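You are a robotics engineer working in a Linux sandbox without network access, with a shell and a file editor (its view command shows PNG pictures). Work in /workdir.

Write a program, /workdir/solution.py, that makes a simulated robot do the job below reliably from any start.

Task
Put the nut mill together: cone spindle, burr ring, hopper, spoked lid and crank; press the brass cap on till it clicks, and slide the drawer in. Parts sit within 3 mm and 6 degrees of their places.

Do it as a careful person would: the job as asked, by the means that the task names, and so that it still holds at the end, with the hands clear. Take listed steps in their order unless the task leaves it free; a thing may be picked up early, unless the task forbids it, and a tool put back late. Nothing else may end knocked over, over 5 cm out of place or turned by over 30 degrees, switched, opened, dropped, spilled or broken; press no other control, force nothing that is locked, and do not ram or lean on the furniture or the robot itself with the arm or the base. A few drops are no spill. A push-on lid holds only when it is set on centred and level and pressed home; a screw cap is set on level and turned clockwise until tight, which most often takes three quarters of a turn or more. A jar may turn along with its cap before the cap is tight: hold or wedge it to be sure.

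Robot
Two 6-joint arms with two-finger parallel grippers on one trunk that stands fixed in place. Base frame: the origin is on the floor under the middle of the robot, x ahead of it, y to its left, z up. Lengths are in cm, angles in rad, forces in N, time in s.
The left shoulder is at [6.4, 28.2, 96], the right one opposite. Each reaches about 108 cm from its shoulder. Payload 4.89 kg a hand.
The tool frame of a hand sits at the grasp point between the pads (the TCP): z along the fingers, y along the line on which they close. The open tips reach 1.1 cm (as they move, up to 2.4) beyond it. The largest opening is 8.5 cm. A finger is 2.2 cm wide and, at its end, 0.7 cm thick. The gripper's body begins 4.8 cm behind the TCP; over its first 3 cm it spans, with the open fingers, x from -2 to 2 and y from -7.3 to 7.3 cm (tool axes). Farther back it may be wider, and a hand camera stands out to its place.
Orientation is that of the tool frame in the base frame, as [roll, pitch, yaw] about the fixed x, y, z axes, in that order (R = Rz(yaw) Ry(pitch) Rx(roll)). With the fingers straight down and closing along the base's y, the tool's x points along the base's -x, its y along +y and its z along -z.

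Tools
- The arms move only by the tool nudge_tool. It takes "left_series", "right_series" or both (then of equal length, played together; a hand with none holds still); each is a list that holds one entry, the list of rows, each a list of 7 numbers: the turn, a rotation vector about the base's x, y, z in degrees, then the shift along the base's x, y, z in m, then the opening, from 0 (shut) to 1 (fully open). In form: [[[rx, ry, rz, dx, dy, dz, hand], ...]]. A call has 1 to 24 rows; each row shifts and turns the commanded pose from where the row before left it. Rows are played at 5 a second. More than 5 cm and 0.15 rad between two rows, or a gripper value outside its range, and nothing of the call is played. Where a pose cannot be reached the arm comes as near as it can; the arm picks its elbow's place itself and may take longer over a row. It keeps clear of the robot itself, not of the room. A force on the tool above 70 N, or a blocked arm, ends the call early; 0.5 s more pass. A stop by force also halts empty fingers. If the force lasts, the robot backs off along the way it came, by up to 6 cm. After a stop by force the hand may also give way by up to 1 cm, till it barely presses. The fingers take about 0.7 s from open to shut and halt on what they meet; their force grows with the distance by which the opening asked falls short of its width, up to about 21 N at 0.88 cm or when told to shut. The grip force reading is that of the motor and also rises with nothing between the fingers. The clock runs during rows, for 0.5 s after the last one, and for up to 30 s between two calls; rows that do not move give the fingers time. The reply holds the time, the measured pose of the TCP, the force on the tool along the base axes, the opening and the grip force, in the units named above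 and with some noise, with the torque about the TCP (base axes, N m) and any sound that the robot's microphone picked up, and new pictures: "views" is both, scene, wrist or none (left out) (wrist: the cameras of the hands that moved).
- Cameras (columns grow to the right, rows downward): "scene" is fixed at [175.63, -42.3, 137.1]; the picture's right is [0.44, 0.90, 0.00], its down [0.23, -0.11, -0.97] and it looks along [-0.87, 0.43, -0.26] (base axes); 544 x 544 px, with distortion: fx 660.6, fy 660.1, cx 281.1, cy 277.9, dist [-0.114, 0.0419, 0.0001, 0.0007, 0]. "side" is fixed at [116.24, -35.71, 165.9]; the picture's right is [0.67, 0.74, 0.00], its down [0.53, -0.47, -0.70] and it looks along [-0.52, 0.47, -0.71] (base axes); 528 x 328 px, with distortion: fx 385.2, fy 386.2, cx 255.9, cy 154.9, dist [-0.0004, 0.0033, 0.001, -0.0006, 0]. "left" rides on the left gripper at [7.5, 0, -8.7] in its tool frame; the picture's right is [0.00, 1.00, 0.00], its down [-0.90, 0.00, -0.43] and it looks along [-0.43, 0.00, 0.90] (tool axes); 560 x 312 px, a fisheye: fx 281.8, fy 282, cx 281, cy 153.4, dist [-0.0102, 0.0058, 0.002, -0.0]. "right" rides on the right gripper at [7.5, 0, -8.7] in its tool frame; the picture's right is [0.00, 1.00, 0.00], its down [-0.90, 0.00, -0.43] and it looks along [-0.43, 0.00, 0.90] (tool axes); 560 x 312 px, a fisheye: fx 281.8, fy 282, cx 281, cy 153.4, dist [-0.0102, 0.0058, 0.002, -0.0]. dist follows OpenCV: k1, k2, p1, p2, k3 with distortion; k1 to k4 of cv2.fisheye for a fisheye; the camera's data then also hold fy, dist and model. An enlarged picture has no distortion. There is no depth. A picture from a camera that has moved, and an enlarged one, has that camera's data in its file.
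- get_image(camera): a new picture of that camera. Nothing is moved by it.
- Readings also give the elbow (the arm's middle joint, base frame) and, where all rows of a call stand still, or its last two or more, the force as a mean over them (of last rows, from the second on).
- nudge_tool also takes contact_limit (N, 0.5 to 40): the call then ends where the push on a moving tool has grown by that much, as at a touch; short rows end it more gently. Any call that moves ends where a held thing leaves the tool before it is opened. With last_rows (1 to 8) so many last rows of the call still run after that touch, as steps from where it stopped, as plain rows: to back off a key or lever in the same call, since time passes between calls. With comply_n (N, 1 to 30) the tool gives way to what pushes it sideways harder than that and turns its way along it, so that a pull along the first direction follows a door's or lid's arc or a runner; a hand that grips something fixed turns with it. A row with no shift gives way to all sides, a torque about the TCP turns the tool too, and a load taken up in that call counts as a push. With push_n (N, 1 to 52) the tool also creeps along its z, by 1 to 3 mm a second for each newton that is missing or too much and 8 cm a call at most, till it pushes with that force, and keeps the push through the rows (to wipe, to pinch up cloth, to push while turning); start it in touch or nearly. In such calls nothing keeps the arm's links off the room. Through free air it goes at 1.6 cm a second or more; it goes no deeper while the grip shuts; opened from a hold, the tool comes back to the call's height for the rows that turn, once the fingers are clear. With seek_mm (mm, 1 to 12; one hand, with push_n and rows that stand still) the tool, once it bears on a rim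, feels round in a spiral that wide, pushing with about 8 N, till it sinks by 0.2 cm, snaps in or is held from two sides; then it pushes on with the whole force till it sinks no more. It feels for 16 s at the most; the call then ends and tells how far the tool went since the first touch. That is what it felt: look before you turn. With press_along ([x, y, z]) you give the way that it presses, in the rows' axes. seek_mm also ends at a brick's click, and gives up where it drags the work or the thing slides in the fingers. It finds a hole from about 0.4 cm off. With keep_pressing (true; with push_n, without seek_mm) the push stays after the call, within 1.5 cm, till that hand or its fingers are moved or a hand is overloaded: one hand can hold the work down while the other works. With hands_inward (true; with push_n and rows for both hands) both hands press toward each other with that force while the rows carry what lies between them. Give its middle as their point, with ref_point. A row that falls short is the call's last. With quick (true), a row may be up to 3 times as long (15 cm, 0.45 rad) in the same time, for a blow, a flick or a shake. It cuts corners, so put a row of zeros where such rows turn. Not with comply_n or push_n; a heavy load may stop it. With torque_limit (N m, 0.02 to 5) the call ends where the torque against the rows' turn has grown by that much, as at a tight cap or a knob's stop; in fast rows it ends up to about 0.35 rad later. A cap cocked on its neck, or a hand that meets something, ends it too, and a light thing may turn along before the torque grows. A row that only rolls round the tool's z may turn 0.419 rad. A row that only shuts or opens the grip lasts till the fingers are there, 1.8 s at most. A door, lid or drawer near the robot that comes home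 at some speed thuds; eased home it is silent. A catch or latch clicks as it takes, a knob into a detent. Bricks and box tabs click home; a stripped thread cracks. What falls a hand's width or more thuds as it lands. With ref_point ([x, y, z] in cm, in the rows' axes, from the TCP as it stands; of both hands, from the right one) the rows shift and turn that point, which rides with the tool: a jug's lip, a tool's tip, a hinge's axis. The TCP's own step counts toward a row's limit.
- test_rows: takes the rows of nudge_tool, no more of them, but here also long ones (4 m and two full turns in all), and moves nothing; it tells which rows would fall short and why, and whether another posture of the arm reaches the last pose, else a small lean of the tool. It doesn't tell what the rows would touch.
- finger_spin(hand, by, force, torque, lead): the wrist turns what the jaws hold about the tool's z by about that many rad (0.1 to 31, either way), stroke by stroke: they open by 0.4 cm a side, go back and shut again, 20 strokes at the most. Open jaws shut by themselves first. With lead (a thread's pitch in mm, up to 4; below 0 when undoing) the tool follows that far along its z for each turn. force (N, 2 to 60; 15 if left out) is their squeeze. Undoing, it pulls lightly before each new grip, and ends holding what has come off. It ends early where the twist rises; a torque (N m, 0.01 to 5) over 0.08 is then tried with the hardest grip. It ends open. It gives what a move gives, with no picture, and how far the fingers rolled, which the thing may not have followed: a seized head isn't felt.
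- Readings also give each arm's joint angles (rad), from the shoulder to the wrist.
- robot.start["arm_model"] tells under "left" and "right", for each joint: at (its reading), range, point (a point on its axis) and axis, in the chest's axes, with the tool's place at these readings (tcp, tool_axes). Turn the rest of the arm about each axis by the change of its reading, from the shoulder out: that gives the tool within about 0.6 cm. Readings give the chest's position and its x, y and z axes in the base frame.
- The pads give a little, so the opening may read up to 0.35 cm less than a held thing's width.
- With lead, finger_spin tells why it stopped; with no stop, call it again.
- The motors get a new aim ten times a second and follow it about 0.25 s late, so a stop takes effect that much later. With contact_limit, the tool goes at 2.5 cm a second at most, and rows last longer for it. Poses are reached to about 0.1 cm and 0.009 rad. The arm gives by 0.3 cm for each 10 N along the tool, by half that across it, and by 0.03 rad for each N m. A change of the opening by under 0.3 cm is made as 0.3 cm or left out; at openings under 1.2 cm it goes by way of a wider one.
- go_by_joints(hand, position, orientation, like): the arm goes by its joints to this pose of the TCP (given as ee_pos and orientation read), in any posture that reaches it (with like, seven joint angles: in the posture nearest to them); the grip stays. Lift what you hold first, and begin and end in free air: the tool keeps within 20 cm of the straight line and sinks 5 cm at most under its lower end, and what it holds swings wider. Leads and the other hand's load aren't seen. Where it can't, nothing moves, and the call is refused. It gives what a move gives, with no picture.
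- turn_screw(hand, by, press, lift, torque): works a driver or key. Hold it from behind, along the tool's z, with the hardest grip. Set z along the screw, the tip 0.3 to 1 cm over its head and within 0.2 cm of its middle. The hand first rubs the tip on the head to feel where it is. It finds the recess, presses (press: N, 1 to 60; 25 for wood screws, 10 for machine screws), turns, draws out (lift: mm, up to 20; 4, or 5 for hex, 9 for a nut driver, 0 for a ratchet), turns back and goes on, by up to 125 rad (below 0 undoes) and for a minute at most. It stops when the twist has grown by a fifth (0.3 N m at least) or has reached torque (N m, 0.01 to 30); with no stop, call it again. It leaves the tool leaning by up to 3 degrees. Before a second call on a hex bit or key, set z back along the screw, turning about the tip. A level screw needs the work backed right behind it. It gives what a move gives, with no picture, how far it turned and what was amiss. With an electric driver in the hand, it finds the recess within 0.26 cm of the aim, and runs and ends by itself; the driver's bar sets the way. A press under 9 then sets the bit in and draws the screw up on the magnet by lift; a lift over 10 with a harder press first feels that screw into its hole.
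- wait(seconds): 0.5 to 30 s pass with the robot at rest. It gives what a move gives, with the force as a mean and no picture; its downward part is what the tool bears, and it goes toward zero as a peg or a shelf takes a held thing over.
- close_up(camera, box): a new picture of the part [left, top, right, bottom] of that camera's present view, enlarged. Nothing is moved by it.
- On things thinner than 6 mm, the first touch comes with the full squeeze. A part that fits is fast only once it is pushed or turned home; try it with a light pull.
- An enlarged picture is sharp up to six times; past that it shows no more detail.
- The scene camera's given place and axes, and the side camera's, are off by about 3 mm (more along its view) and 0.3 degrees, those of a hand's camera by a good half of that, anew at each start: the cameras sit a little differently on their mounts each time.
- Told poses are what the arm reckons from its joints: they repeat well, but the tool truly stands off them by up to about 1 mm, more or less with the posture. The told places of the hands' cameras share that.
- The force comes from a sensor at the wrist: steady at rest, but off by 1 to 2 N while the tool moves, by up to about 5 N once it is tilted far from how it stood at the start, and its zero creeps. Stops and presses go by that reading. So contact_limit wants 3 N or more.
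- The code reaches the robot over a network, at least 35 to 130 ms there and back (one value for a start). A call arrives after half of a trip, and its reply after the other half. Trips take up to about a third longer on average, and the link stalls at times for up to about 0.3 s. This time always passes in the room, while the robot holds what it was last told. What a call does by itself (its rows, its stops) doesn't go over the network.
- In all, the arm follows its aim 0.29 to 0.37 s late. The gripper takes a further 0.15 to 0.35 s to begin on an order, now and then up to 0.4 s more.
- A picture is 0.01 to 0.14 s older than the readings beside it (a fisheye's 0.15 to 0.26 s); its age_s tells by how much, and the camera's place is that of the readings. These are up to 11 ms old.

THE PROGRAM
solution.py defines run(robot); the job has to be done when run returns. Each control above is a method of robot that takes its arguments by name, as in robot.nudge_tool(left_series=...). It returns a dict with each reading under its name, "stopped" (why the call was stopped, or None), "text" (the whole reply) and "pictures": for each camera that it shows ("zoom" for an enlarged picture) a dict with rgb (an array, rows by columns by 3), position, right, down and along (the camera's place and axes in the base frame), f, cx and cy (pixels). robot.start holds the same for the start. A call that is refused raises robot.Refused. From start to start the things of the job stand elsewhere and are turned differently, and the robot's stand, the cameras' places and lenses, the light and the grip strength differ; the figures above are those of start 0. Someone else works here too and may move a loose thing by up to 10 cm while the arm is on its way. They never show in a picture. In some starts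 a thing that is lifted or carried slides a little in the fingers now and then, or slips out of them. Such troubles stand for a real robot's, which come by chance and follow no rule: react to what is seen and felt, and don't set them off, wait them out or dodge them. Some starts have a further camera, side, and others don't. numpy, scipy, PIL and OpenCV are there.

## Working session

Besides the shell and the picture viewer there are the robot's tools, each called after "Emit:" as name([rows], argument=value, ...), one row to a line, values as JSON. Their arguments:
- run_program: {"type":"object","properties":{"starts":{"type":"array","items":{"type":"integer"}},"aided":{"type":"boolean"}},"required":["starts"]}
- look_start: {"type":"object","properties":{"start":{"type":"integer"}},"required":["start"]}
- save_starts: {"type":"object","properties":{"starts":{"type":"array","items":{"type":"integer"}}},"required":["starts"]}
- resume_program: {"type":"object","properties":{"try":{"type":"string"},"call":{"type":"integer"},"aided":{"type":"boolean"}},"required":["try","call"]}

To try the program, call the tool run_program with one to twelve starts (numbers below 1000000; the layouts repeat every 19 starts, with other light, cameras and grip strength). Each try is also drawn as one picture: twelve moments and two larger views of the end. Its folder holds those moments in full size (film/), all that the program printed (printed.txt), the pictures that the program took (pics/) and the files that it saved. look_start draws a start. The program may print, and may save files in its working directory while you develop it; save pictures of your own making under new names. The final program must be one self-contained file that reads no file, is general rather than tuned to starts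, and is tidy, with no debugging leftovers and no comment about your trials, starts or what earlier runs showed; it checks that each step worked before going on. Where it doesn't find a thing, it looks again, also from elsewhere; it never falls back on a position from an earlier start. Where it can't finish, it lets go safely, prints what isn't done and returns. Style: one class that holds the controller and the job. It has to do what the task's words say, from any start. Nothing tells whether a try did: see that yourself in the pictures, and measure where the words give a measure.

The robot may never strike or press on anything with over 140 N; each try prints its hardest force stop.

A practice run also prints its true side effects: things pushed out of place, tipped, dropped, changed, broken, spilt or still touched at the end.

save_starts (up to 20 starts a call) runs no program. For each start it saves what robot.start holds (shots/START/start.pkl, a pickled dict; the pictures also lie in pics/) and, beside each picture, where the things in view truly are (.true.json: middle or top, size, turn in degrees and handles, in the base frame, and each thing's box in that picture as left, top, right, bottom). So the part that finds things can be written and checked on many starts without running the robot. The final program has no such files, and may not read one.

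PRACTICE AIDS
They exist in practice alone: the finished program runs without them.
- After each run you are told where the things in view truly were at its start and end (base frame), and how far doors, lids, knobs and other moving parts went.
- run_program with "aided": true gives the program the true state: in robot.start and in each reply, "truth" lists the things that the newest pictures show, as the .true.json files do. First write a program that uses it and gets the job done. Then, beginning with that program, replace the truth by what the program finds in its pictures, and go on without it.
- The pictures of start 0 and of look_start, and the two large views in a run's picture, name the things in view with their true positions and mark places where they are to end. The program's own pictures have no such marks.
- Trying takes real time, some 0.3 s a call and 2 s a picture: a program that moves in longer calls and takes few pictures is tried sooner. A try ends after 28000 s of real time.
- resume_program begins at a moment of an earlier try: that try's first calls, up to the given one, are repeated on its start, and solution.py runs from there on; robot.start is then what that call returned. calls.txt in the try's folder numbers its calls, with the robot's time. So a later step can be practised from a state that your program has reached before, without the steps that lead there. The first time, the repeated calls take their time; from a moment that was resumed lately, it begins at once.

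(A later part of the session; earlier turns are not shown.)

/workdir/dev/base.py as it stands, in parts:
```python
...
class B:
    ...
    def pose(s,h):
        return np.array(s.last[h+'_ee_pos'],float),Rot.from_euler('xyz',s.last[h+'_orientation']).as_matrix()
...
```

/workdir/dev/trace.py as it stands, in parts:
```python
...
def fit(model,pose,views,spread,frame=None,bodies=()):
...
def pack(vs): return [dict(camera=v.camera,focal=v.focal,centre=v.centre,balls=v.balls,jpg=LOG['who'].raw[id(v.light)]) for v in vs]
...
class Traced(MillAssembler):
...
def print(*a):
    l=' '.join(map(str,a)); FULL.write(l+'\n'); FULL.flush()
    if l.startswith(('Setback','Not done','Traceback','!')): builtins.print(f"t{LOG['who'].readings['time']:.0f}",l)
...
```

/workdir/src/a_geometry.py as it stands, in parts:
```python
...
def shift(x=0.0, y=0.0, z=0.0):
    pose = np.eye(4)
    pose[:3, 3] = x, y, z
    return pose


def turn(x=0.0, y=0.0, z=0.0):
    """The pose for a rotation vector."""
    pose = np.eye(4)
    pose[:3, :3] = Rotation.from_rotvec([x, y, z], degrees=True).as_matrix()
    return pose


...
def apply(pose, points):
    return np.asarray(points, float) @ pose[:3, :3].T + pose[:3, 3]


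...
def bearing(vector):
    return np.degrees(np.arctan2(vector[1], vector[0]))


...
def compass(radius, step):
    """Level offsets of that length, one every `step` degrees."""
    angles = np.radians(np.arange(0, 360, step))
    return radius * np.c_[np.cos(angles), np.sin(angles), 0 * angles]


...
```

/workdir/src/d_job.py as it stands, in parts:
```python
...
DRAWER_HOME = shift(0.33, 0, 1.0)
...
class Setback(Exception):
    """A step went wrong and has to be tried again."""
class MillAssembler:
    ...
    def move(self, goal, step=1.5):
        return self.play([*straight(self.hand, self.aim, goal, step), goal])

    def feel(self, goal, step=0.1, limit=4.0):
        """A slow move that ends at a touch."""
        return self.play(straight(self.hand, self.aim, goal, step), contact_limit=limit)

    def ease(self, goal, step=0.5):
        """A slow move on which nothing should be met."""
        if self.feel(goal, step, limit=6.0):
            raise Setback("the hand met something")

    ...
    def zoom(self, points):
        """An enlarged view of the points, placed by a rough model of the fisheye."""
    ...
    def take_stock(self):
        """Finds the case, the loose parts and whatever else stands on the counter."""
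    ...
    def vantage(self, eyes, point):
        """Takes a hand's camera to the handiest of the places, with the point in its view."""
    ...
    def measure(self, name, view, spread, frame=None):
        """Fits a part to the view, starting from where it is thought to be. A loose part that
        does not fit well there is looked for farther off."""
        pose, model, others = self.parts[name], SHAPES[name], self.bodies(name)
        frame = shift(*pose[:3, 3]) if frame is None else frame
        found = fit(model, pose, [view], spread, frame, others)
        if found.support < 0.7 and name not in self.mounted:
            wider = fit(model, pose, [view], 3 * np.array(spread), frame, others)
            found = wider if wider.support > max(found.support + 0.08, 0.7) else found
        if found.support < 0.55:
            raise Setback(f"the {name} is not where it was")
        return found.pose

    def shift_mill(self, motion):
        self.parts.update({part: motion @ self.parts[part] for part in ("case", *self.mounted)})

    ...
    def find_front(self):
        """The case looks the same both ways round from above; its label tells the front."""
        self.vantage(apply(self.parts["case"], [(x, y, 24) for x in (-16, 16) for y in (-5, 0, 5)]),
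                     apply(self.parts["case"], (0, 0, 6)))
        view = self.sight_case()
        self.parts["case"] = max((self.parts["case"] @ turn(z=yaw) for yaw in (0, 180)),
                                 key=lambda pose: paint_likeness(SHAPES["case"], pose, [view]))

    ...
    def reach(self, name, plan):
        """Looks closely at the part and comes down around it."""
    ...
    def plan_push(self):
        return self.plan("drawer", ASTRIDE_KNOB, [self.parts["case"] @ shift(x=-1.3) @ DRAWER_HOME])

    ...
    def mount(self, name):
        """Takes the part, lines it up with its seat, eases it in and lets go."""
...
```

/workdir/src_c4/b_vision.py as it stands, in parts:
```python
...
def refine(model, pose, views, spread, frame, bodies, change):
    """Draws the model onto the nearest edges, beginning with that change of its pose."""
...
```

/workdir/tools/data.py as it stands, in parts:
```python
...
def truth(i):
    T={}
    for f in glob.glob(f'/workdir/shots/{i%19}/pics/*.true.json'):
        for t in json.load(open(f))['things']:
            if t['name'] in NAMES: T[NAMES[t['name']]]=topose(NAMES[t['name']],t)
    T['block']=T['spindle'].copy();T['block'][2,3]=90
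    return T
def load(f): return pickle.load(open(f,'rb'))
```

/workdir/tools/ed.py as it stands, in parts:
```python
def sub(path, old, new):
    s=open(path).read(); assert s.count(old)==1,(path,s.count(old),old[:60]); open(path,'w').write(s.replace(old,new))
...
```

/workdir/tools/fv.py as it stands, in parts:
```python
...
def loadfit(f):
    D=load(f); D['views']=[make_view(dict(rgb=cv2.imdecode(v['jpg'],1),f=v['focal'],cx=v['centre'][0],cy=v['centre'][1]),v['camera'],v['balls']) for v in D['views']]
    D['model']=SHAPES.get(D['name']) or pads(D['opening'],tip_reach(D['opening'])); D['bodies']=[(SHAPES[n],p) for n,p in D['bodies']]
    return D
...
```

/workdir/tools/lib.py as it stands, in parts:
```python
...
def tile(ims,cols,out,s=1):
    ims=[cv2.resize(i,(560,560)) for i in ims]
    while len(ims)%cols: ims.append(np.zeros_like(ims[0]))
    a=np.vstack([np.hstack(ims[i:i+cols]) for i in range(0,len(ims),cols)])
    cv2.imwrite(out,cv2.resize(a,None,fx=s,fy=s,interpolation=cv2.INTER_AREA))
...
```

```bash
cd /workdir; cat dev/trace.py; cat dev.sh mk.sh; cat tools/all.py; cat tools/ed.py; cat tools/off.py; cat tools/sum.sh; cat tools/fv.py; cat tools/lib.py | head -80
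```

```text
import pickle, time, traceback
np.set_printoptions(precision=2, suppress=True, linewidth=170)
NAMES={'nut mill case':'case','cone spindle':'spindle','burr ring':'ring','hopper':'hopper','spoked lid':'lid','crank':'crank','mill drawer':'drawer','brass cap':'cap','spindle block':'block'}
def topose(n,t):
    T=turn(z=t['yaw']-(90 if n in('case','drawer','ring') else 0));T[:3,3]=t['centre'];T[2,3]=t['foot_top_z'][0]
    if n=='crank':T[:3,3]-=4.05*T[:3,0]
    if n=='drawer':T[:3,3]-=1.85*T[:3,0]
    return T
def desc(p): return f"{p[:3,3]} yaw {bearing(p[:3,0]):.1f} lean {lean(p):.1f}"
_fit=fit; LOG=dict(n=0,who=None,on=False)
def fit(model,pose,views,spread,frame=None,bodies=()):
    r=_fit(model,pose,views,spread,frame,bodies)
    name=next((n for n in SHAPES if SHAPES[n] is model),'other')
    if 'mute' in LOG: LOG['mute'].append(views)
    elif len(views)<5:
        LOG['n']+=1
        print(f"   fit{LOG['n']:03d} {name} sup {r.support:.2f} {desc(r.pose)} d {r.pose[:3,3]-pose[:3,3]} r {turn_between(pose,r.pose)}")
        vs=[dict(camera=v.camera,focal=v.focal,centre=v.centre,balls=v.balls,jpg=cv2.imencode('.jpg',np.clip(np.exp(v.light)-20,0,255).astype(np.uint8))[1] if not hasattr(LOG['who'],'raw') else LOG['who'].raw[id(v.light)]) for v in views]
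        pickle.dump(dict(name=name,pose=pose,views=vs,spread=spread,frame=frame,bodies=[(next((n for n in SHAPES if SHAPES[n] is m),'other'),p) for m,p in bodies],out=r.pose,support=r.support,tool=LOG['who'].tool(),opening=LOG['who'].readings[LOG['who'].hand+'_opening']),open(f"fit{LOG['n']:03d}.pkl",'wb'))
    return r
def pack(vs): return [dict(camera=v.camera,focal=v.focal,centre=v.centre,balls=v.balls,jpg=LOG['who'].raw[id(v.light)]) for v in vs]
_make_view=make_view
def make_view(picture,camera,balls):
    v=_make_view(picture,camera,balls); LOG['who'].raw[id(v.light)]=cv2.imencode('.png',picture['rgb'])[1]; return v
class Traced(MillAssembler):
    def __init__(s,robot):
        super().__init__(robot); LOG['who']=s; s.raw={}; s.truth={}; s.note(robot.start)
    def note(s,rep):
        tr=rep.get('truth')
        if tr:
            for t in (tr['things'] if isinstance(tr,dict) else tr):
                if t['name'] in NAMES: s.truth[NAMES[t['name']]]=topose(NAMES[t['name']],t)
    def play(s,tools,**o):
        h0=s.heard; held=s.held
        try: r=super().play(tools,**o)
        except Setback:
            p=s.tool()@s.in_hand; print(f"!SLIP {held} at {desc(p)} case {s.parts['case'][:2,3] if 'case' in s.parts else ''} heard {s.heard[len(h0):]}"); raise
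        L=s.readings; h=s.hand
        if r or 'push_n' in o: print(f"   t{L['time']:.0f} {list(o.values())} stop={r and r[8:].replace('the force on the tool changed by as much as was asked','touch').split(';')[0]} p {s.tool()[:3,3]} off {s.tool()[:3,3]-tools[-1][:3,3]} F {L[h+'_contact_force']} T {L[h+'_wrist_torque']} op {L[h+'_opening']}")
        if r and 'short' in r: print('!SHORT',L['text'][:300].replace('\n',' '),L[h+'_joint angles'],'aim',tools[-1][:3,3],'head',bearing(s.tool()[:3,1])+90,'tilt',np.degrees(np.arcsin(s.tool()[2,0])))
        if s.heard!=h0: print('   >> heard',s.heard)
        return r
    def route(s,goal):
        r=super().route(goal); c,g=s.strain(r)
        if g.min()<0.6: print(f"   ROUTE gap {g.min():.1f} at row {g.argmin()}/{len(r)} held {s.held}")
        return r
    def reach(s,name,p):
        T=s.parts[name]@p.hold; G=p.goal@p.hold
        print(f"PLAN {name} t{s.readings['time']:.0f} {p.hand} head {bearing(T[:3,1])+90:.0f}->{bearing(G[:3,1])+90:.0f} tilt {np.degrees(np.arcsin(T[2,0])):.0f}->{np.degrees(np.arcsin(G[2,0])):.0f} cost {p.cost:.1f} goal {desc(p.goal)}")
        super().reach(name,p)
    def off_place(s,name,place,spread):
        o=super().off_place(name,place,spread); print('SEAT',name,o[:3,3],round(lean(o),1)); return o
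    def examine(s,name,guess):
        LOG['mute']=[]; r=super().examine(name,guess); got=LOG.pop('mute')
        if got:
            s.ne=getattr(s,'ne',0)+1; pickle.dump(dict(name=name,guess=guess,parts=dict(s.parts),views=pack(got[0])),open(f'exam{s.ne}.pkl','wb'))
        print('EXAM',getattr(s,'ne',0),name,'guess',desc(guess),'->',r and desc(s.parts[name])); return r
    def survey(s):
        vs=super().survey(); s.ns=getattr(s,'ns',0)+1
        pickle.dump([dict(camera=v.camera,focal=v.focal,centre=v.centre,balls=v.balls,jpg=s.raw[id(v.light)]) for v in vs],open(f'survey{s.ns}.pkl','wb')); return vs
    def take_stock(s):
        t=time.process_time()
        try: super().take_stock()
        finally: s.after_stock(t)
    def after_stock(s,t):
        print('STOCK cpu',round(time.process_time()-t,1),'t',s.readings['time'],{h:e[:3,3] for h,e in s.camera_error.items()})
        for n,p in s.parts.items(): print('  ',n,desc(p))
        pickle.dump((s.parts,s.clutter.data,s.camera_error,s.mounted,s.work_area),open(f'stock{s.ns}.pkl','wb'))
SETBACKS_ALLOWED=4
import builtins
FULL=open('log.txt','w'); BRIEF=[]
def print(*a):
    l=' '.join(map(str,a)); FULL.write(l+'\n'); FULL.flush()
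    if l.startswith(('Setback','Not done','Traceback','!')): builtins.print(f"t{LOG['who'].readings['time']:.0f}",l)
def run(robot):
    try: Traced(robot).assemble()
    except Exception: print('Traceback '+traceback.format_exc()[-900:])
#!/bin/bash
cd /workdir; cat src/a_geometry.py src/b_vision.py src/c_arm.py src/d_job.py dev/trace.py "$@" > solution.py; python3 -c "exec(open('solution.py').read())"
#!/bin/bash
cat "$@" > /workdir/solution.py
# everything for offline work: exec this
exec(open('/workdir/tools/cmap.py').read().split("if __name__")[0])
def unpack(vs): return [make_view(dict(rgb=cv2.imdecode(v['jpg'],1),f=v['focal'],cx=v['centre'][0],cy=v['centre'][1]),v['camera'],v['balls']) for v in vs]
def views_of(f): return unpack(load(f))
def sub(path, old, new):
    s=open(path).read(); assert s.count(old)==1,(path,s.count(old),old[:60]); open(path,'w').write(s.replace(old,new))
def cut(path, start, end, new):
    s=open(path).read(); assert s.count(start)==1,(path,s.count(start),start); i=s.index(start); j=s.index(end,i) if end else len(s); open(path,'w').write(s[:i]+new+s[j:])
A,B,C,D=['/workdir/src/%s.py'%n for n in ('a_geometry','b_vision','c_arm','d_job')]
# offline harness: MillAssembler with a dummy robot
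exec(open('/workdir/tools/lib.py').read())
exec(open('/workdir/src/d_job.py').read())
class Dummy:
    def __init__(s,i): s.start=load(f'/workdir/shots/{i%19}/start.pkl')
def job(i,stock=None):
    J=MillAssembler(Dummy(i)); J.parts=truth(i)
    if stock:
        p,c,e=load(stock)[:3]; J.parts=p; J.clutter=cKDTree(c)
    return J
def seat(J,name):
    J.parts[name]=J.parts['case']@SEATS[name].place; J.mounted.append(name)
def desc(p): return f"{p[:3,3]} yaw {bearing(p[:3,0]):.1f} lean {lean(p):.1f}"
def area(J): J.work_area=cv2.convexHull(np.float32(np.vstack([apply(p,skin(m))[:,:2] for m,p in J.bodies()])))
#!/bin/bash
# compact summary of run logs
for d in "$@"; do echo "== $d"; grep -E "PLAN|ROUTE|EXAM|SEAT|Setback|heard|stop=|Trace|Not done|^!" $d/log.txt | sed -E 's/ goal .*//; s/ \(.*hand\): / /; s/ p \[[^]]*\]//; s/ T \[.*//; s/(\.[0-9]{2})[0-9]+/\1/g; s/ +/ /g' | cut -c1-110; done
# usage: fv.py rundir out cols n1 n2 ...   overlays of saved fits (green: result)
exec(open('/workdir/tools/lib.py').read())
def loadfit(f):
    D=load(f); D['views']=[make_view(dict(rgb=cv2.imdecode(v['jpg'],1),f=v['focal'],cx=v['centre'][0],cy=v['centre'][1]),v['camera'],v['balls']) for v in D['views']]
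    D['model']=SHAPES.get(D['name']) or pads(D['opening'],tip_reach(D['opening'])); D['bodies']=[(SHAPES[n],p) for n,p in D['bodies']]
    return D
if __name__=='__main__' and len(sys.argv)>3:
    ims=[]
    for n in sys.argv[4:]:
        D=loadfit(n if n.endswith('pkl') else f'{sys.argv[1]}/fit{int(n):03d}.pkl')
        for v in D['views']:
            im=overlay(v,[(D['model'],D['out'])],bodies=D['bodies']); cv2.putText(im,f"{n[-22:]} {D['name']} {D['support']:.2f}",(4,16),0,.55,(0,0,255),2); ims.append(im)
    tile(ims,int(sys.argv[3]),sys.argv[2])
import sys,time; sys.path.insert(0,'/workdir/tools')
from data import *
for f in ('a_geometry','b_vision','c_arm'): exec(open(f'/workdir/src/{f}.py').read())
np.set_printoptions(precision=2,suppress=True,linewidth=170)
def toolof(L,h):
    T=np.eye(4);T[:3,:3]=Rotation.from_euler('xyz',L[h+'_orientation']).as_matrix();T[:3,3]=L[h+'_ee_pos'];return T
def viewof(f):
    pic,L=load(f);C=np.eye(4);C[:3,:3]=Rotation.from_matrix(np.c_[pic['right'],pic['down'],pic['along']]).as_matrix();C[:3,3]=pic['position']
    h=min(SIDE,key=lambda h:np.linalg.norm(np.array(L[h+'_ee_pos'])-pic['position']))
    return make_view(pic,C,carried(toolof(L,h)[None],hand_balls(L[h+'_opening']))[0])
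def rgb(v): return np.clip(np.exp(v.light)-20,0,255).astype(np.uint8)[...,::-1].copy()
def overlay(v,items,im=None,bodies=()):
    im=rgb(v) if im is None else im
    for m,p in items:
        e=samples_in_view(m,p,v,bodies)
        for u,w in project(v,apply(p,e[:,:3])): cv2.circle(im,(int(round(u*16)),int(round(w*16))),14,(0,255,0),-1,cv2.LINE_AA,4)
    return im
def tile(ims,cols,out,s=1):
    ims=[cv2.resize(i,(560,560)) for i in ims]
    while len(ims)%cols: ims.append(np.zeros_like(ims[0]))
    a=np.vstack([np.hstack(ims[i:i+cols]) for i in range(0,len(ims),cols)])
    cv2.imwrite(out,cv2.resize(a,None,fx=s,fy=s,interpolation=cv2.INTER_AREA))
YAWS=dict(case=range(0,180,5),block=range(0,90,6),ring=range(0,180,15),hopper=[0],lid=[0],crank=range(0,360,4),cap=[0],drawer=range(0,360,4))
```

```bash
cd /workdir; cat tools/cmap.py | head -30; cat tools/data.py; grep -n "ring" runs/018_start5/log.txt | head -30; cat > /tmp/t1.py <<'E'
exec(open('/workdir/tools/all.py').read())
exec(open('/workdir/tools/fv.py').read().split("if __name__")[0].split('\n',2)[2])
import glob
for run in ['018_start5','018_start7','018_start2','018_start16','017_start3','016_start0']:
    n=0
    for f in sorted(glob.glob(f'/workdir/runs/{run}/fit*.pkl')):
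        D=load(f)
        if D['name']!='ring': continue
        D=loadfit(f); n+=1
        if n>4: break
        p=D['out']; t=time.time()
        r=fit(D['model'],p,D['views'],(0.02,0.02,0.02,0,0,18),None,D['bodies'])
        sup=[refine(D['model'],p@turn(z=a),D['views'],np.array((0.03,0.03,0.03,0,0,3))+1e-4,p,D['bodies'],np.zeros(6)) for a in range(-28,29,7)]
        print(run,f[-10:],'%.2f'%D['support'],'yaw %.1f'%bearing(p[:3,0]),'-> %.1f %.2f'%(bearing(r.pose[:3,0]),r.support),'truth %.1f'%bearing(truth(int(run.split('start')[1])%19)['ring'][:3,0]),np.array([s.support for s in sup]))
E
timeout 500 python3 -u /tmp/t1.py
```

```text
# cmap.py out stock.pkl... : top-view map of parts and clutter (x up, y left)
exec(open('/workdir/tools/off.py').read())
JET=cv2.applyColorMap(np.arange(256,dtype=np.uint8)[None],cv2.COLORMAP_JET)[0]
def cmap(parts,pts,title=''):
    S=6; im=np.full((int(80*S),int(116*S),3),255,np.uint8)
    uv=lambda p:(int((67-p[1])*S),int((115-p[0])*S))
    for x in range(40,115,10): cv2.line(im,uv((x,67)),uv((x,-49)),(230,230,230)); cv2.putText(im,str(x),uv((x,67)),0,.4,(0,0,0))
    for y in range(-40,67,10): cv2.line(im,uv((35,y)),uv((115,y)),(230,230,230)); cv2.putText(im,str(y),uv((36,y)),0,.4,(0,0,0))
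    for p in pts[np.argsort(pts[:,2])]:
        c=JET[int(min(255,(p[2]-90)*20))]; cv2.circle(im,uv(p),2,tuple(map(int,c)),-1)
    for n,T in parts.items():
        for p in apply(T,SHAPES[n].edges[:,:3]): cv2.circle(im,uv(p),1,(0,0,0),-1)
        cv2.putText(im,n,uv(T[:3,3]),0,.4,(200,0,200))
    cv2.putText(im,title,(60,14),0,.5,(0,0,255)); return im
if __name__=='__main__' and len(sys.argv)>2:
    ims=[cmap(*load(f)[:2],f) for f in sys.argv[2:]]
    if len(ims)%2: ims.append(ims[0]*0)
    cv2.imwrite(sys.argv[1],np.vstack([np.hstack(ims[i:i+2]) for i in range(0,len(ims),2)]))
import pickle,json,glob,numpy as np
NAMES={'nut mill case':'case','cone spindle':'spindle','burr ring':'ring','hopper':'hopper','spoked lid':'lid','crank':'crank','mill drawer':'drawer','brass cap':'cap'}
def Rz(a):
    a=np.radians(a);T=np.eye(4);T[:2,:2]=[[np.cos(a),-np.sin(a)],[np.sin(a),np.cos(a)]];return T
def topose(n,t):
    yaw=t['yaw']-(90 if n in('case','drawer','ring') else 0)
    T=Rz(yaw);T[:3,3]=t['centre'];T[2,3]=t['foot_top_z'][0]
    if n=='crank':T[:3,3]-=4.05*T[:3,0]
    if n=='drawer':T[:3,3]-=1.85*T[:3,0]
    return T
def truth(i):
    T={}
    for f in glob.glob(f'/workdir/shots/{i%19}/pics/*.true.json'):
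        for t in json.load(open(f))['things']:
            if t['name'] in NAMES: T[NAMES[t['name']]]=topose(NAMES[t['name']],t)
    T['block']=T['spindle'].copy();T['block'][2,3]=90
    return T
def load(f): return pickle.load(open(f,'rb'))
14:   ring [55.42 -4.18 90.  ] yaw 28.6 lean 0.0
28:PLAN ring t196 right head 134->97 tilt 35->35 cost 2.0 goal [69.15  6.02 97.36] yaw -7.7 lean 0.0
29:   fit015 ring sup 0.98 [55.52 -4.22 89.99] yaw 27.8 lean 0.0 d [ 0.1  -0.04 -0.01] r [-0.    0.   -0.74]
30:   fit016 ring sup 0.20 [55.52 -4.2  89.99] yaw 27.6 lean 0.0 d [-0.    0.02  0.  ] r [-0.    0.   -0.24]
31:   fit017 ring sup 0.22 [55.5  -4.19 90.14] yaw 27.7 lean 0.0 d [-0.02  0.03  0.15] r [-0.   -0.   -0.09]
32:Setback: the ring is not where it was.
41:   ring [62.62 -6.42 90.  ] yaw 27.7 lean 0.0
43:PLAN ring t296 left head 73->37 tilt 35->35 cost 2.1 goal [69.08  6.39 97.3 ] yaw -7.5 lean 0.0
44:   fit018 ring sup 0.91 [62.89 -6.74 89.99] yaw 25.1 lean 0.0 d [ 0.26 -0.33 -0.01] r [-0.    0.   -2.58]
45:   fit019 ring sup 0.85 [62.84 -6.74 90.  ] yaw 24.8 lean 0.0 d [-0.04  0.01  0.02] r [-0.    0.   -0.33]
46:   fit020 ring sup 0.84 [62.89 -6.72 92.97] yaw 24.7 lean 0.2 d [ 0.07  0.   -0.01] r [-0.13 -0.13 -0.07]
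47:   fit021 ring sup 0.82 [ 62.75   1.55 109.5 ] yaw -7.7 lean 0.2 d [-0.   -0.05  0.03] r [-0.28  0.14 -0.1 ]
50:   fit023 ring sup 0.90 [69.33  5.98 98.89] yaw -8.1 lean 1.5 d [ 0.03 -0.02 -0.01] r [-1.4  -0.14 -0.39]
52:   fit024 ring sup 0.87 [69.38  6.09 98.96] yaw -7.6 lean 0.7 d [0.   0.02 0.01] r [ 0.49 -0.22 -0.04]
54:   fit025 ring sup 0.87 [69.22  5.98 98.91] yaw -7.5 lean 0.9 d [ 0.01 -0.05 -0.04] r [-0.99 -0.2   0.13]
56:   fit026 ring sup 0.87 [69.39  5.97 99.07] yaw -7.5 lean 0.8 d [-0.04  0.02  0.05] r [0.24 0.64 0.12]
58:   fit027 ring sup 0.85 [69.41  6.13 99.  ] yaw -8.1 lean 0.7 d [ 0.02  0.03 -0.01] r [ 0.67 -0.24 -0.27]
60:   fit028 ring sup 0.92 [69.29  5.89 98.92] yaw -7.8 lean 1.4 d [ 0.01 -0.06 -0.02] r [-1.4  -0.49 -0.23]
62:   fit029 ring sup 0.87 [69.41  6.06 99.07] yaw -7.8 lean 0.8 d [-0.    0.02  0.03] r [0.31 0.69 0.01]
64:   fit030 ring sup 0.85 [69.37  6.1  99.02] yaw -7.8 lean 0.9 d [-0.01 -0.   -0.01] r [ 0.73 -0.51 -0.06]
66:   fit031 ring sup 0.86 [69.16  6.07 98.95] yaw -6.3 lean 0.7 d [-0.02  0.01 -0.01] r [-0.14  0.81  1.06]
68:   fit032 ring sup 0.93 [69.39  5.86 98.96] yaw -7.3 lean 1.0 d [-0.03 -0.01  0.01] r [-0.63  0.81  0.38]
70:   fit033 ring sup 0.90 [69.5   6.26 99.07] yaw -9.5 lean 2.8 d [0.05 0.1  0.01] r [ 2.72  0.01 -1.69]
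72:   fit034 ring sup 0.91 [69.28  5.89 98.9 ] yaw -8.7 lean 3.5 d [0.06 0.02 0.03] r [ 2.38 -2.7  -0.89]
74:   fit035 ring sup 0.92 [69.43  5.94 99.07] yaw -6.6 lean 2.8 d [-0.04 -0.06 -0.02] r [-2.61  0.35  1.07]
76:   fit036 ring sup 0.88 [69.39  6.25 98.94] yaw -8.1 lean 3.9 d [0.12 0.07 0.04] r [ 2.74 -2.77 -0.36]
77:Setback: the ring does not go in.
78:   fit037 ring sup 0.81 [62.74 -6.79 93.04] yaw 25.4 lean 3.8 d [-0.13 -0.08 -0.01] r [-3.26  1.42  0.72]
80:EXAM 1 ring guess [ 90.   -15.2   92.58] yaw 0.0 lean 90.0 -> [ 90.96 -16.39  92.81] yaw 96.9 lean 90.7
90:   ring [ 90.96 -16.39  92.81] yaw 96.9 lean 90.7
018_start5 fit015.pkl 0.98 yaw 27.8 -> 27.8 0.98 truth -152.0 [0.79 0.82 0.86 0.8  0.98 0.8  0.84 0.79 0.79]
018_start5 fit016.pkl 0.20 yaw 27.6 -> 27.3 0.20 truth -152.0 [0.21 0.2  0.2  0.2  0.2  0.21 0.21 0.2  0.18]
018_start5 fit017.pkl 0.22 yaw 27.7 -> 27.8 0.22 truth -152.0 [0.2  0.2  0.19 0.22 0.22 0.17 0.21 0.2  0.21]
018_start5 fit018.pkl 0.91 yaw 25.1 -> 39.3 0.99 truth -152.0 [0.76 0.78 0.8  0.78 0.91 0.83 0.99 0.84 0.92]
018_start7 fit015.pkl 0.98 yaw 27.0 -> 27.0 0.98 truth -153.0 [0.76 0.8  0.85 0.81 0.98 0.79 0.86 0.78 0.79]
018_start7 fit016.pkl 0.98 yaw 26.8 -> 26.8 0.98 truth -153.0 [0.79 0.79 0.84 0.85 0.98 0.85 0.88 0.81 0.81]
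018_start7 fit017.pkl 0.98 yaw 26.7 -> 26.7 0.98 truth -153.0 [0.77 0.75 0.81 0.83 0.98 0.82 0.84 0.77 0.77]
018_start7 fit018.pkl 0.95 yaw -3.2 -> -3.2 0.95 truth -153.0 [0.75 0.79 0.82 0.8  0.95 0.77 0.79 0.76 0.75]
018_start2 fit015.pkl 0.99 yaw 2.6 -> 2.6 0.99 truth -177.0 [0.82 0.81 0.87 0.82 0.99 0.82 0.88 0.8  0.78]
018_start2 fit016.pkl 1.00 yaw 2.7 -> 2.8 1.00 truth -177.0 [0.83 0.83 0.88 0.85 1.   0.84 0.87 0.8  0.8 ]
018_start2 fit017.pkl 0.99 yaw 2.8 -> 2.8 0.99 truth -177.0 [0.81 0.8  0.85 0.84 0.99 0.83 0.83 0.8  0.79]
018_start2 fit018.pkl 0.99 yaw 16.3 -> 16.3 0.99 truth -177.0 [0.83 0.78 0.86 0.82 0.99 0.84 0.82 0.81 0.82]
018_start16 fit015.pkl 0.99 yaw 7.4 -> 7.4 0.99 truth 7.0 [0.8  0.83 0.83 0.82 0.99 0.84 0.86 0.78 0.8 ]
018_start16 fit016.pkl 1.00 yaw 7.4 -> 7.4 1.00 truth 7.0 [0.79 0.8  0.84 0.84 1.   0.84 0.85 0.82 0.83]
017_start3 fit020.pkl 0.99 yaw 153.2 -> 153.2 0.99 truth -27.0 [0.82 0.81 0.87 0.84 0.99 0.84 0.86 0.82 0.78]
017_start3 fit021.pkl 1.00 yaw 153.0 -> 153.0 1.00 truth -27.0 [0.81 0.8  0.87 0.87 1.   0.85 0.87 0.85 0.84]
017_start3 fit022.pkl 0.97 yaw 152.7 -> 152.7 0.97 truth -27.0 [0.77 0.79 0.82 0.8  0.97 0.82 0.83 0.76 0.81]
017_start3 fit023.pkl 0.93 yaw 132.9 -> 132.9 0.92 truth -27.0 [0.78 0.75 0.76 0.77 0.92 0.77 0.78 0.76 0.78]
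```

```bash
cd /workdir; ls start0/pics shots/2/pics; python3 -c "
import json
d=json.load(open('shots/2/pics/'+sorted(__import__('os').listdir('shots/2/pics'))[0].split('.')[0]+'.true.json'))
print({k:v for k,v in d.items() if k!='things'})
for t in d['things']: print(t)
"; tail -22 runs/018_start2/log.txt; ls runs/018_start2 runs/018_start2/film
```

```text
shots/2/pics:
000_left.json
000_left.png
000_left.true.json
000_right.json
000_right.png
000_right.true.json
000_scene.json
000_scene.png
000_scene.true.json
000_side.json
000_side.png
000_side.true.json

start0/pics:
000_left.json
000_left.png
000_right.json
000_right.png
000_scene.json
000_scene.png
000_side.json
000_side.png
{'time_s': 0.0}
{'name': 'nut mill case', 'centre': [76.1, 8.0, 94.2], 'size': [12.8, 12.8, 8.5], 'yaw': -74.0, 'tilt': 0, 'foot_top_z': [90.0, 98.5], 'box': [131, 187, 233, 280]}
{'name': 'cone spindle', 'centre': [84.2, 21.7, 97.1], 'size': [3.5, 3.5, 13.2], 'yaw': -89.0, 'tilt': 0, 'foot_top_z': [90.5, 103.7], 'box': [253, 255, 272, 311]}
{'name': 'burr ring', 'centre': [63.0, -1.8, 91.2], 'size': [6.6, 5.2, 2.4], 'yaw': -87.0, 'tilt': 0, 'foot_top_z': [90.0, 92.4], 'box': [112, 149, 145, 181]}
{'name': 'hopper', 'centre': [83.9, -9.5, 92.7], 'size': [9.9, 9.9, 5.5], 'yaw': -81.0, 'tilt': 0, 'foot_top_z': [90.0, 95.5], 'box': [93, 229, 140, 269]}
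{'name': 'spoked lid', 'centre': [69.1, -23.5, 91.3], 'size': [10.0, 10.0, 2.6], 'yaw': 138.0, 'tilt': 0, 'foot_top_z': [90.0, 92.6], 'box': [40, 166, 75, 207]}
{'name': 'crank', 'centre': [91.4, 29.1, 92.0], 'size': [10.6, 2.6, 4.0], 'yaw': 180.0, 'tilt': 0, 'foot_top_z': [90.0, 94.0], 'box': [291, 262, 306, 295]}
{'name': 'mill drawer', 'centre': [70.9, 27.0, 92.2], 'size': [9.2, 13.1, 4.4], 'yaw': -87.0, 'tilt': 0, 'foot_top_z': [90.0, 94.4], 'box': [260, 175, 318, 243]}
{'name': 'brass cap', 'centre': [93.4, 18.1, 90.9], 'size': [2.1, 2.1, 1.8], 'yaw': 118.0, 'tilt': 0, 'foot_top_z': [90.0, 91.8], 'box': [242, 279, 254, 289]}
   fit085 case sup 0.86 [75.95  7.78 90.02] yaw -163.5 lean 0.0 d [-0.16 -0.22  0.08] r [-0.   0.   1.4]
   fit086 drawer sup 0.84 [75.41  7.66 91.04] yaw -163.5 lean 0.0 d [-0.23 -0.03  0.01] r [-0.    0.   -0.02]
SEAT drawer [ 0.23 -0.04  0.01] 0.0
Setback: the drawer does not shut.
STOCK cpu 20.7 t 1017.5 {'left': array([ 0.18, -0.22, -0.05]), 'right': array([ 0.04, -0.12, -0.01])}
   spindle [76.39  8.   95.12] yaw 17.6 lean 0.1
   ring [76.34  7.97 97.23] yaw 16.1 lean 0.2
   hopper [76.3   7.94 98.5 ] yaw 1.2 lean 0.4
   lid [ 76.29   8.03 103.31] yaw 47.7 lean 0.2
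   crank [ 76.36   8.08 106.22] yaw 107.7 lean 4.5
   cap [ 76.4    7.94 107.45] yaw 2.6 lean 0.4
   drawer [75.79  7.84 91.01] yaw -163.7 lean 0.0
   case [76.34  7.96 90.  ] yaw -163.7 lean 0.0
   block [84.23 21.61 90.  ] yaw 1.6 lean 0.0
PLAN drawer t1018 right head 16->16 tilt 35->35 cost 4.9 goal [77.27  8.23 91.  ] yaw -163.7 lean 0.0
   fit087 drawer sup 0.92 [75.82  7.79 90.95] yaw -163.7 lean 0.0 d [ 0.03 -0.04 -0.06] r [ 0.   -0.    0.05]
   fit088 drawer sup 0.83 [75.8   7.82 90.89] yaw -163.5 lean 0.0 d [-0.02  0.03 -0.06] r [ 0.   -0.    0.16]
   t1064 [6] stop=in row 9 (right hand): touch p [67.6   5.43 94.63] off [-1.75 -0.46 -0.01] F [-2.2, -0.2, 1.0] T [-0.04, 0.0, -0.12] op 3.23
   fit089 case sup 0.95 [76.42  7.95 89.97] yaw -163.8 lean 0.0 d [ 0.08 -0.01 -0.03] r [-0.    0.   -0.06]
   fit090 drawer sup 0.42 [76.65  7.98 90.97] yaw -163.5 lean 0.0 d [ 0.54  0.12 -0.  ] r [ 0.  -0.   0.3]
Setback: the drawer is not where it was.
Not done: shutting the drawer
runs/018_start2:
calls.txt
film
film.png
fit001.pkl
fit002.pkl
fit003.pkl
fit004.pkl
fit005.pkl
fit006.pkl
fit007.pkl
fit008.pkl
fit009.pkl
fit010.pkl
fit011.pkl
fit012.pkl
fit013.pkl
fit014.pkl
fit015.pkl
fit016.pkl
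fit017.pkl
fit018.pkl
fit019.pkl
fit020.pkl
fit021.pkl
fit022.pkl
fit023.pkl
fit024.pkl
fit025.pkl
fit026.pkl
fit027.pkl
fit028.pkl
fit029.pkl
fit030.pkl
fit031.pkl
fit032.pkl
fit033.pkl
fit034.pkl
fit035.pkl
fit036.pkl
fit037.pkl
fit038.pkl
fit039.pkl
fit040.pkl
fit041.pkl
fit042.pkl
fit043.pkl
fit044.pkl
fit045.pkl
fit046.pkl
fit047.pkl
fit048.pkl
fit049.pkl
fit050.pkl
fit051.pkl
fit052.pkl
fit053.pkl
fit054.pkl
fit055.pkl
fit056.pkl
fit057.pkl
fit058.pkl
fit059.pkl
fit060.pkl
fit061.pkl
fit062.pkl
fit063.pkl
fit064.pkl
fit065.pkl
fit066.pkl
fit067.pkl
fit068.pkl
fit069.pkl
fit070.pkl
fit071.pkl
fit072.pkl
fit073.pkl
fit074.pkl
fit075.pkl
fit076.pkl
fit077.pkl
fit078.pkl
fit079.pkl
fit080.pkl
fit081.pkl
fit082.pkl
fit083.pkl
fit084.pkl
fit085.pkl
fit086.pkl
fit087.pkl
fit088.pkl
fit089.pkl
fit090.pkl
log.txt
pics
printed.txt
solution.py
stock1.pkl
stock2.pkl
stock3.pkl
stock4.pkl
survey1.pkl
survey2.pkl
survey3.pkl
survey4.pkl

runs/018_start2/film:
00_0s.png
01_38s.png
02_66s.png
03_139s.png
04_195s.png
05_247s.png
06_356s.png
07_439s.png
08_608s.png
09_854s.png
10_953s.png
11_1081s.png
```

View /workdir/start0/pics/000_side.png

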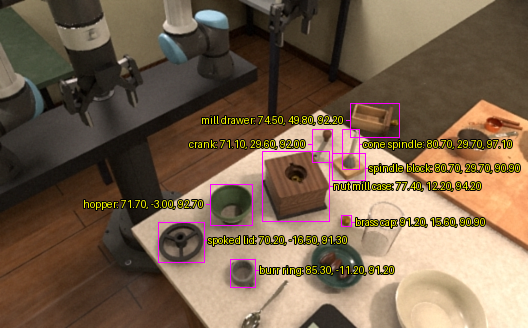

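```bash
cd /workdir; cat > /tmp/t2.py <<'E'
exec(open('/workdir/tools/all.py').read())
ims=[]
for n in (87,88,89,90):
    D=load(f'/workdir/runs/018_start2/fit{n:03d}.pkl'); im=cv2.imdecode(D['views'][0]['jpg'],1)[...,::-1]
    im=np.clip(255*(im/255.)**0.6,0,255).astype(np.uint8); ims.append(im)
tile(ims,2,'/tmp/a.png')
E
python3 /tmp/t2.py
```

```text
(no output)
```

View /tmp/a.png

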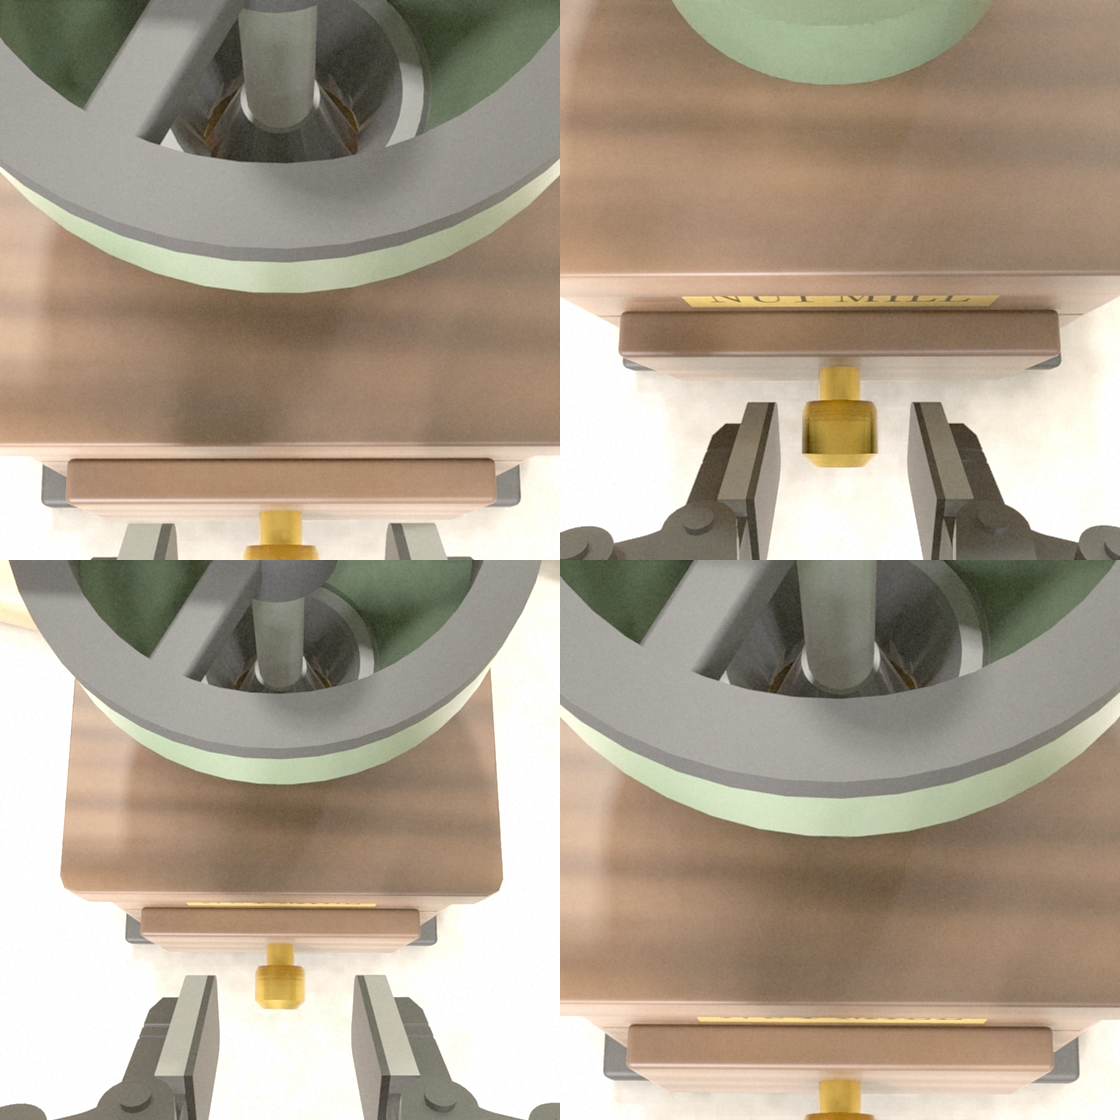

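```bash
cd /workdir; python3 - <<'E'
exec(open('tools/ed.py').read())
sub(D,'''        if found.support < 0.55:
            raise Setback(f"the {name} is not where it was")
        return found.pose
''','''        if found.support < 0.55:
            raise Setback(f"the {name} is not where it was")
        if name == "ring":  # One lug's far edge fits the other edge of the model's nearly as well.
            found = fit(model, found.pose, [view], (0.02, 0.02, 0.02, 0, 0, 18), None, others)
        return found.pose
''')
E
cat > dev/x1.py <<'E'
def xwork(s):
    s.take_stock(); s.find_front()
    s.mount("drawer"); s.mounted.append("drawer")
    s.reach("drawer", s.plan_push())
    home, out = s.parts["case"] @ DRAWER_HOME, s.parts["case"][:3, 0]
    left = (s.parts["drawer"] - home)[:3, 3] @ out
    s.feel(shift(*out * -(left + 2.2)) @ s.aim, 0.12, 8)
    s.parts["drawer"] = home
    s.move(shift(*out * 1.5) @ s.aim, 0.5); s.ease(shift(z=7) @ s.aim)
    for side in (1,-1):
        p=apply(s.parts["case"],(5.7,4*side,4))
        try:
            s.vantage(apply(s.parts["case"],[(x,y*side,z) for x in (5.7,) for y in (16,19,22) for z in (12,14,17)]),p)
        except Setback as e: print(e); continue
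        for k,r in enumerate((3,6)):
            v=s.zoom(p+compass(r,45)); pickle.dump(dict(views=pack([v]),parts=dict(s.parts)),open(f'side{side}_{k}.pkl','wb'))
    s.drawer_shut=True
Traced.work=xwork
E
./dev.sh dev/x1.py; rm -f log.txt
```

```text
(no output)
```

Emit:
run_program(starts=[2])

```text
start 2: the program ran to its end; ended at 807 s after 365 calls; force stops 0; side effects: none; picture: runs/019_start2/film.png
truly, at the start (base frame, cm): nut mill case middle [76.1, 8.0, 94.2], turned -74.0 degrees; cone spindle middle [84.2, 21.7, 97.1], turned -89.0 degrees; burr ring middle [63.0, -1.8, 91.2], turned -87.0 degrees; hopper middle [83.9, -9.5, 92.7], turned -81.0 degrees; spoked lid middle [69.1, -23.5, 91.3], turned 138.0 degrees; crank middle [91.4, 29.1, 92.0], turned 180.0 degrees; mill drawer middle [70.9, 27.0, 92.2], turned -87.0 degrees; brass cap middle [93.4, 18.1, 90.9], turned 118.0 degrees
truly, at the end (base frame, cm): nut mill case middle [76.1, 8.0, 94.2], turned -74.0 degrees; cone spindle middle [84.2, 21.7, 97.1], turned -89.0 degrees; burr ring middle [63.0, -1.8, 91.2], turned -87.0 degrees; hopper middle [83.9, -9.5, 92.7], turned -81.0 degrees; spoked lid middle [69.1, -23.5, 91.3], turned 138.0 degrees; crank middle [91.4, 29.1, 92.0], turned 180.0 degrees; mill drawer middle [71.0, 27.0, 92.2], turned -87.0 degrees; brass cap middle [93.4, 18.1, 90.9], turned 118.0 degrees
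truly, parts that move: kitchen scale tare button slides from 0 (shut) to 2 (open) mm: -0 at the start, -0 to -0 on the way, -0 at the end
t162 Setback: the drawer cannot be lined up with its seat.
t368 Setback: the drawer cannot be lined up with its seat.
t574 Setback: the drawer cannot be lined up with its seat.
t776 Setback: the drawer cannot be lined up with its seat.
t807 Not done: mounting the spindle, mounting the ring, mounting the hopper, mounting the lid, mounting the crank, mounting the cap, mounting the drawer, shutting the drawer
```

```bash
cd /workdir; head -40 runs/019_start2/log.txt; grep -A14 "PLAN drawer" runs/018_start2/log.txt | head -20
```

```text
   fit001 other sup 0.78 [ 46.09  12.53 118.79] yaw -60.0 lean 154.6 d [-0.37 -0.06 -0.09] r [0. 0. 0.]
   fit002 other sup 0.85 [ 46.2   12.6  118.75] yaw -60.0 lean 154.6 d [-0.26  0.01 -0.13] r [-0. -0.  0.]
   fit003 other sup 0.84 [ 46.2   12.6  118.73] yaw -60.0 lean 154.6 d [-0.26  0.01 -0.15] r [-0. -0.  0.]
   fit004 other sup 0.85 [ 50.09   1.35 118.77] yaw 60.2 lean 154.6 d [ 0.09 -0.14 -0.07] r [0. 0. 0.]
   fit005 other sup 0.90 [ 50.1    1.37 118.84] yaw 60.2 lean 154.6 d [ 0.1  -0.12 -0.01] r [-0.  0.  0.]
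   fit006 other sup 0.86 [ 50.1    1.37 118.81] yaw 60.2 lean 154.6 d [ 0.1  -0.12 -0.03] r [0. 0. 0.]
STOCK cpu 36.3 t 87.3 {'left': array([ 0.18, -0.22, -0.05]), 'right': array([ 0.06, -0.15, -0.  ])}
   case [76.13  7.92 90.  ] yaw 16.2 lean 0.0
   hopper [84.02 -9.45 90.  ] yaw 0.0 lean 0.0
   lid [ 69.24 -23.46  90.  ] yaw 48.2 lean 0.0
   drawer [72.79 27.01 90.  ] yaw -177.5 lean 0.0
   crank [95.48 28.99 90.  ] yaw -179.7 lean 0.0
   block [84.19 21.59 90.  ] yaw 1.5 lean 0.0
   ring [63.05 -1.78 90.  ] yaw 2.8 lean 0.0
   cap [93.35 18.06 90.  ] yaw 0.0 lean 0.0
   spindle [84.19 21.59 90.5 ] yaw 1.5 lean 0.0
   fit007 case sup 0.95 [76.12  7.99 90.08] yaw 16.4 lean 0.0 d [-0.02  0.07  0.08] r [-0.    0.    0.22]
PLAN drawer t117 right head 3->16 tilt 25->25 cost 4.2 goal [71.13  6.52 91.22] yaw -163.6 lean 0.0
   fit008 drawer sup 0.99 [73.   27.02 89.92] yaw -177.2 lean 0.0 d [ 0.21  0.01 -0.08] r [ 0.   -0.    0.27]
   fit009 drawer sup 0.92 [73.02 27.07 89.92] yaw -177.3 lean 0.0 d [ 0.02  0.05 -0.  ] r [ 0.   -0.   -0.03]
   fit010 drawer sup 0.90 [73.05 26.99 92.93] yaw -177.2 lean 0.1 d [ 0.03 -0.08  0.  ] r [ 0.07 -0.18  0.09]
   fit011 drawer sup 0.87 [63.04  4.12 94.23] yaw -163.6 lean 0.5 d [-0.    0.02  0.02] r [-0.07 -0.11 -0.06]
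   fit012 case sup 1.00 [76.02  7.91 90.05] yaw -163.6 lean 0.0 d [-0.09 -0.07 -0.03] r [ 0.   -0.    0.03]
   fit013 drawer sup 0.88 [63.03  4.1  94.15] yaw -163.6 lean 0.2 d [ 0.   -0.01 -0.02] r [-0.03  0.02  0.09]
   fit014 case sup 1.00 [76.03  7.92 90.03] yaw -163.5 lean 0.0 d [ 0.01  0.01 -0.02] r [ 0.   -0.    0.02]
   fit015 drawer sup 0.89 [62.92  4.09 94.14] yaw -163.6 lean 0.3 d [-0.04 -0.    0.04] r [-0.09 -0.02 -0.03]
   fit016 case sup 1.00 [76.03  7.92 90.03] yaw -163.6 lean 0.0 d [-0.01  0.   -0.  ] r [ 0.   -0.   -0.01]
Setback: the drawer cannot be lined up with its seat.
   fit017 drawer sup 0.91 [73.03 27.   92.91] yaw -177.1 lean 0.3 d [ 0.06 -0.03  0.01] r [ 0.3   0.13 -0.03]
   t179 [4.0] stop=in row 20 (right hand): touch p [70.1  27.03 92.79] off [ 0.03 -0.01  2.05] F [-0.6, 0.0, 1.6] T [0.08, -0.02, -0.03] op 7.18
EXAM 1 drawer guess [72.87 27.13 90.  ] yaw -176.0 lean 0.0 -> [72.93 27.22 89.94] yaw -177.1 lean 0.5
STOCK cpu 63.2 t 290.1 {'left': array([ 0.18, -0.22, -0.05]), 'right': array([ 0.06, -0.15, -0.  ])}
   case [76.17  7.93 90.  ] yaw 16.3 lean 0.0
   hopper [84.   -9.47 90.  ] yaw 0.0 lean 0.0
   lid [ 69.22 -23.47  90.  ] yaw 48.1 lean 0.0
   crank [95.48 28.99 90.  ] yaw -179.7 lean 0.0
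   block [84.2  21.59 90.  ] yaw 1.7 lean 0.0
   ring [63.1  -1.82 90.  ] yaw 2.8 lean 0.0
   cap [93.37 18.09 90.  ] yaw 0.0 lean 0.0
   spindle [84.2  21.59 90.5 ] yaw 1.7 lean 0.0
PLAN drawer t459 right head 3->16 tilt 25->25 cost 6.6 goal [71.    6.68 91.1 ] yaw -163.7 lean 0.0
   fit054 drawer sup 1.00 [72.99 27.03 89.94] yaw -177.2 lean 0.0 d [ 0.17  0.03 -0.06] r [-0.   -0.    0.22]
   fit055 drawer sup 0.90 [73.01 27.02 89.95] yaw -177.2 lean 0.0 d [ 0.02 -0.02  0.  ] r [ 0.   -0.    0.01]
   fit056 drawer sup 0.89 [73.03 26.93 92.84] yaw -177.2 lean 0.2 d [ 0.   -0.08 -0.04] r [ 0.14 -0.06  0.01]
   fit057 drawer sup 0.86 [62.98  4.27 94.13] yaw -163.8 lean 0.3 d [-0.   -0.06  0.02] r [-0.3  -0.32 -0.03]
   fit058 case sup 0.95 [76.04  7.89 90.01] yaw -163.6 lean 0.0 d [ 0.05 -0.25  0.05] r [-0.    0.    0.08]
PLAN drawer t526 left head 16->16 tilt 35->35 cost 1.1 goal [76.97  8.17 91.01] yaw -163.6 lean 0.0
   fit059 drawer sup 0.73 [71.23  6.59 91.04] yaw -163.9 lean 0.3 d [-0.22  0.03 -0.08] r [ 0.   -0.   -0.18]
   fit060 drawer sup 0.70 [71.21  6.59 90.91] yaw -163.5 lean 0.3 d [-0.02  0.01 -0.13] r [ 0.   -0.    0.38]
   t562 [6] stop=in row 24 (left hand): touch p [67.49  5.38 94.64] off [-1.53 -0.54  0.01] F [-1.8, 0.2, -1.5] T [-0.04, -0.2, -0.09] op 3.15
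   fit061 case sup 0.93 [76.27  7.98 90.05] yaw -163.8 lean 0.0 d [0.22 0.08 0.04] r [ 0.   -0.   -0.18]
   fit062 drawer sup 0.71 [75.64  7.82 91.04] yaw -163.6 lean 0.0 d [-0.3  -0.06 -0.01] r [ 0.  -0.   0.1]
SEAT drawer [ 0.31 -0.02 -0.01] 0.0
PLAN drawer t567 left head 16->16 tilt 35->35 cost 1.1 goal [77.2   8.25 91.05] yaw -163.8 lean 0.0
   fit063 drawer sup 0.91 [75.67  7.86 91.  ] yaw -163.5 lean 0.0 d [ 0.02  0.04 -0.04] r [ 0.   -0.    0.11]
   fit064 drawer sup 0.96 [75.65  7.84 90.9 ] yaw -163.6 lean 0.0 d [-0.01 -0.02 -0.09] r [ 0.   -0.   -0.08]
   t582 [10] stop=in row 11 (left hand): touch p [67.51  5.43 94.63] off [-1.75 -0.5  -0.02] F [-2.6, 0.4, -1.0] T [-0.07, -0.24, -0.1] op 3.15
   fit065 case sup 0.90 [76.25  7.98 90.02] yaw -163.7 lean 0.0 d [-0.02  0.01 -0.02] r [-0.    0.    0.05]
   fit066 drawer sup 0.86 [75.68  7.83 91.01] yaw -163.8 lean 0.0 d [-0.25 -0.06 -0.01] r [-0.  -0.  -0.1]
SEAT drawer [ 0.26 -0.01 -0.01] 0.0
```

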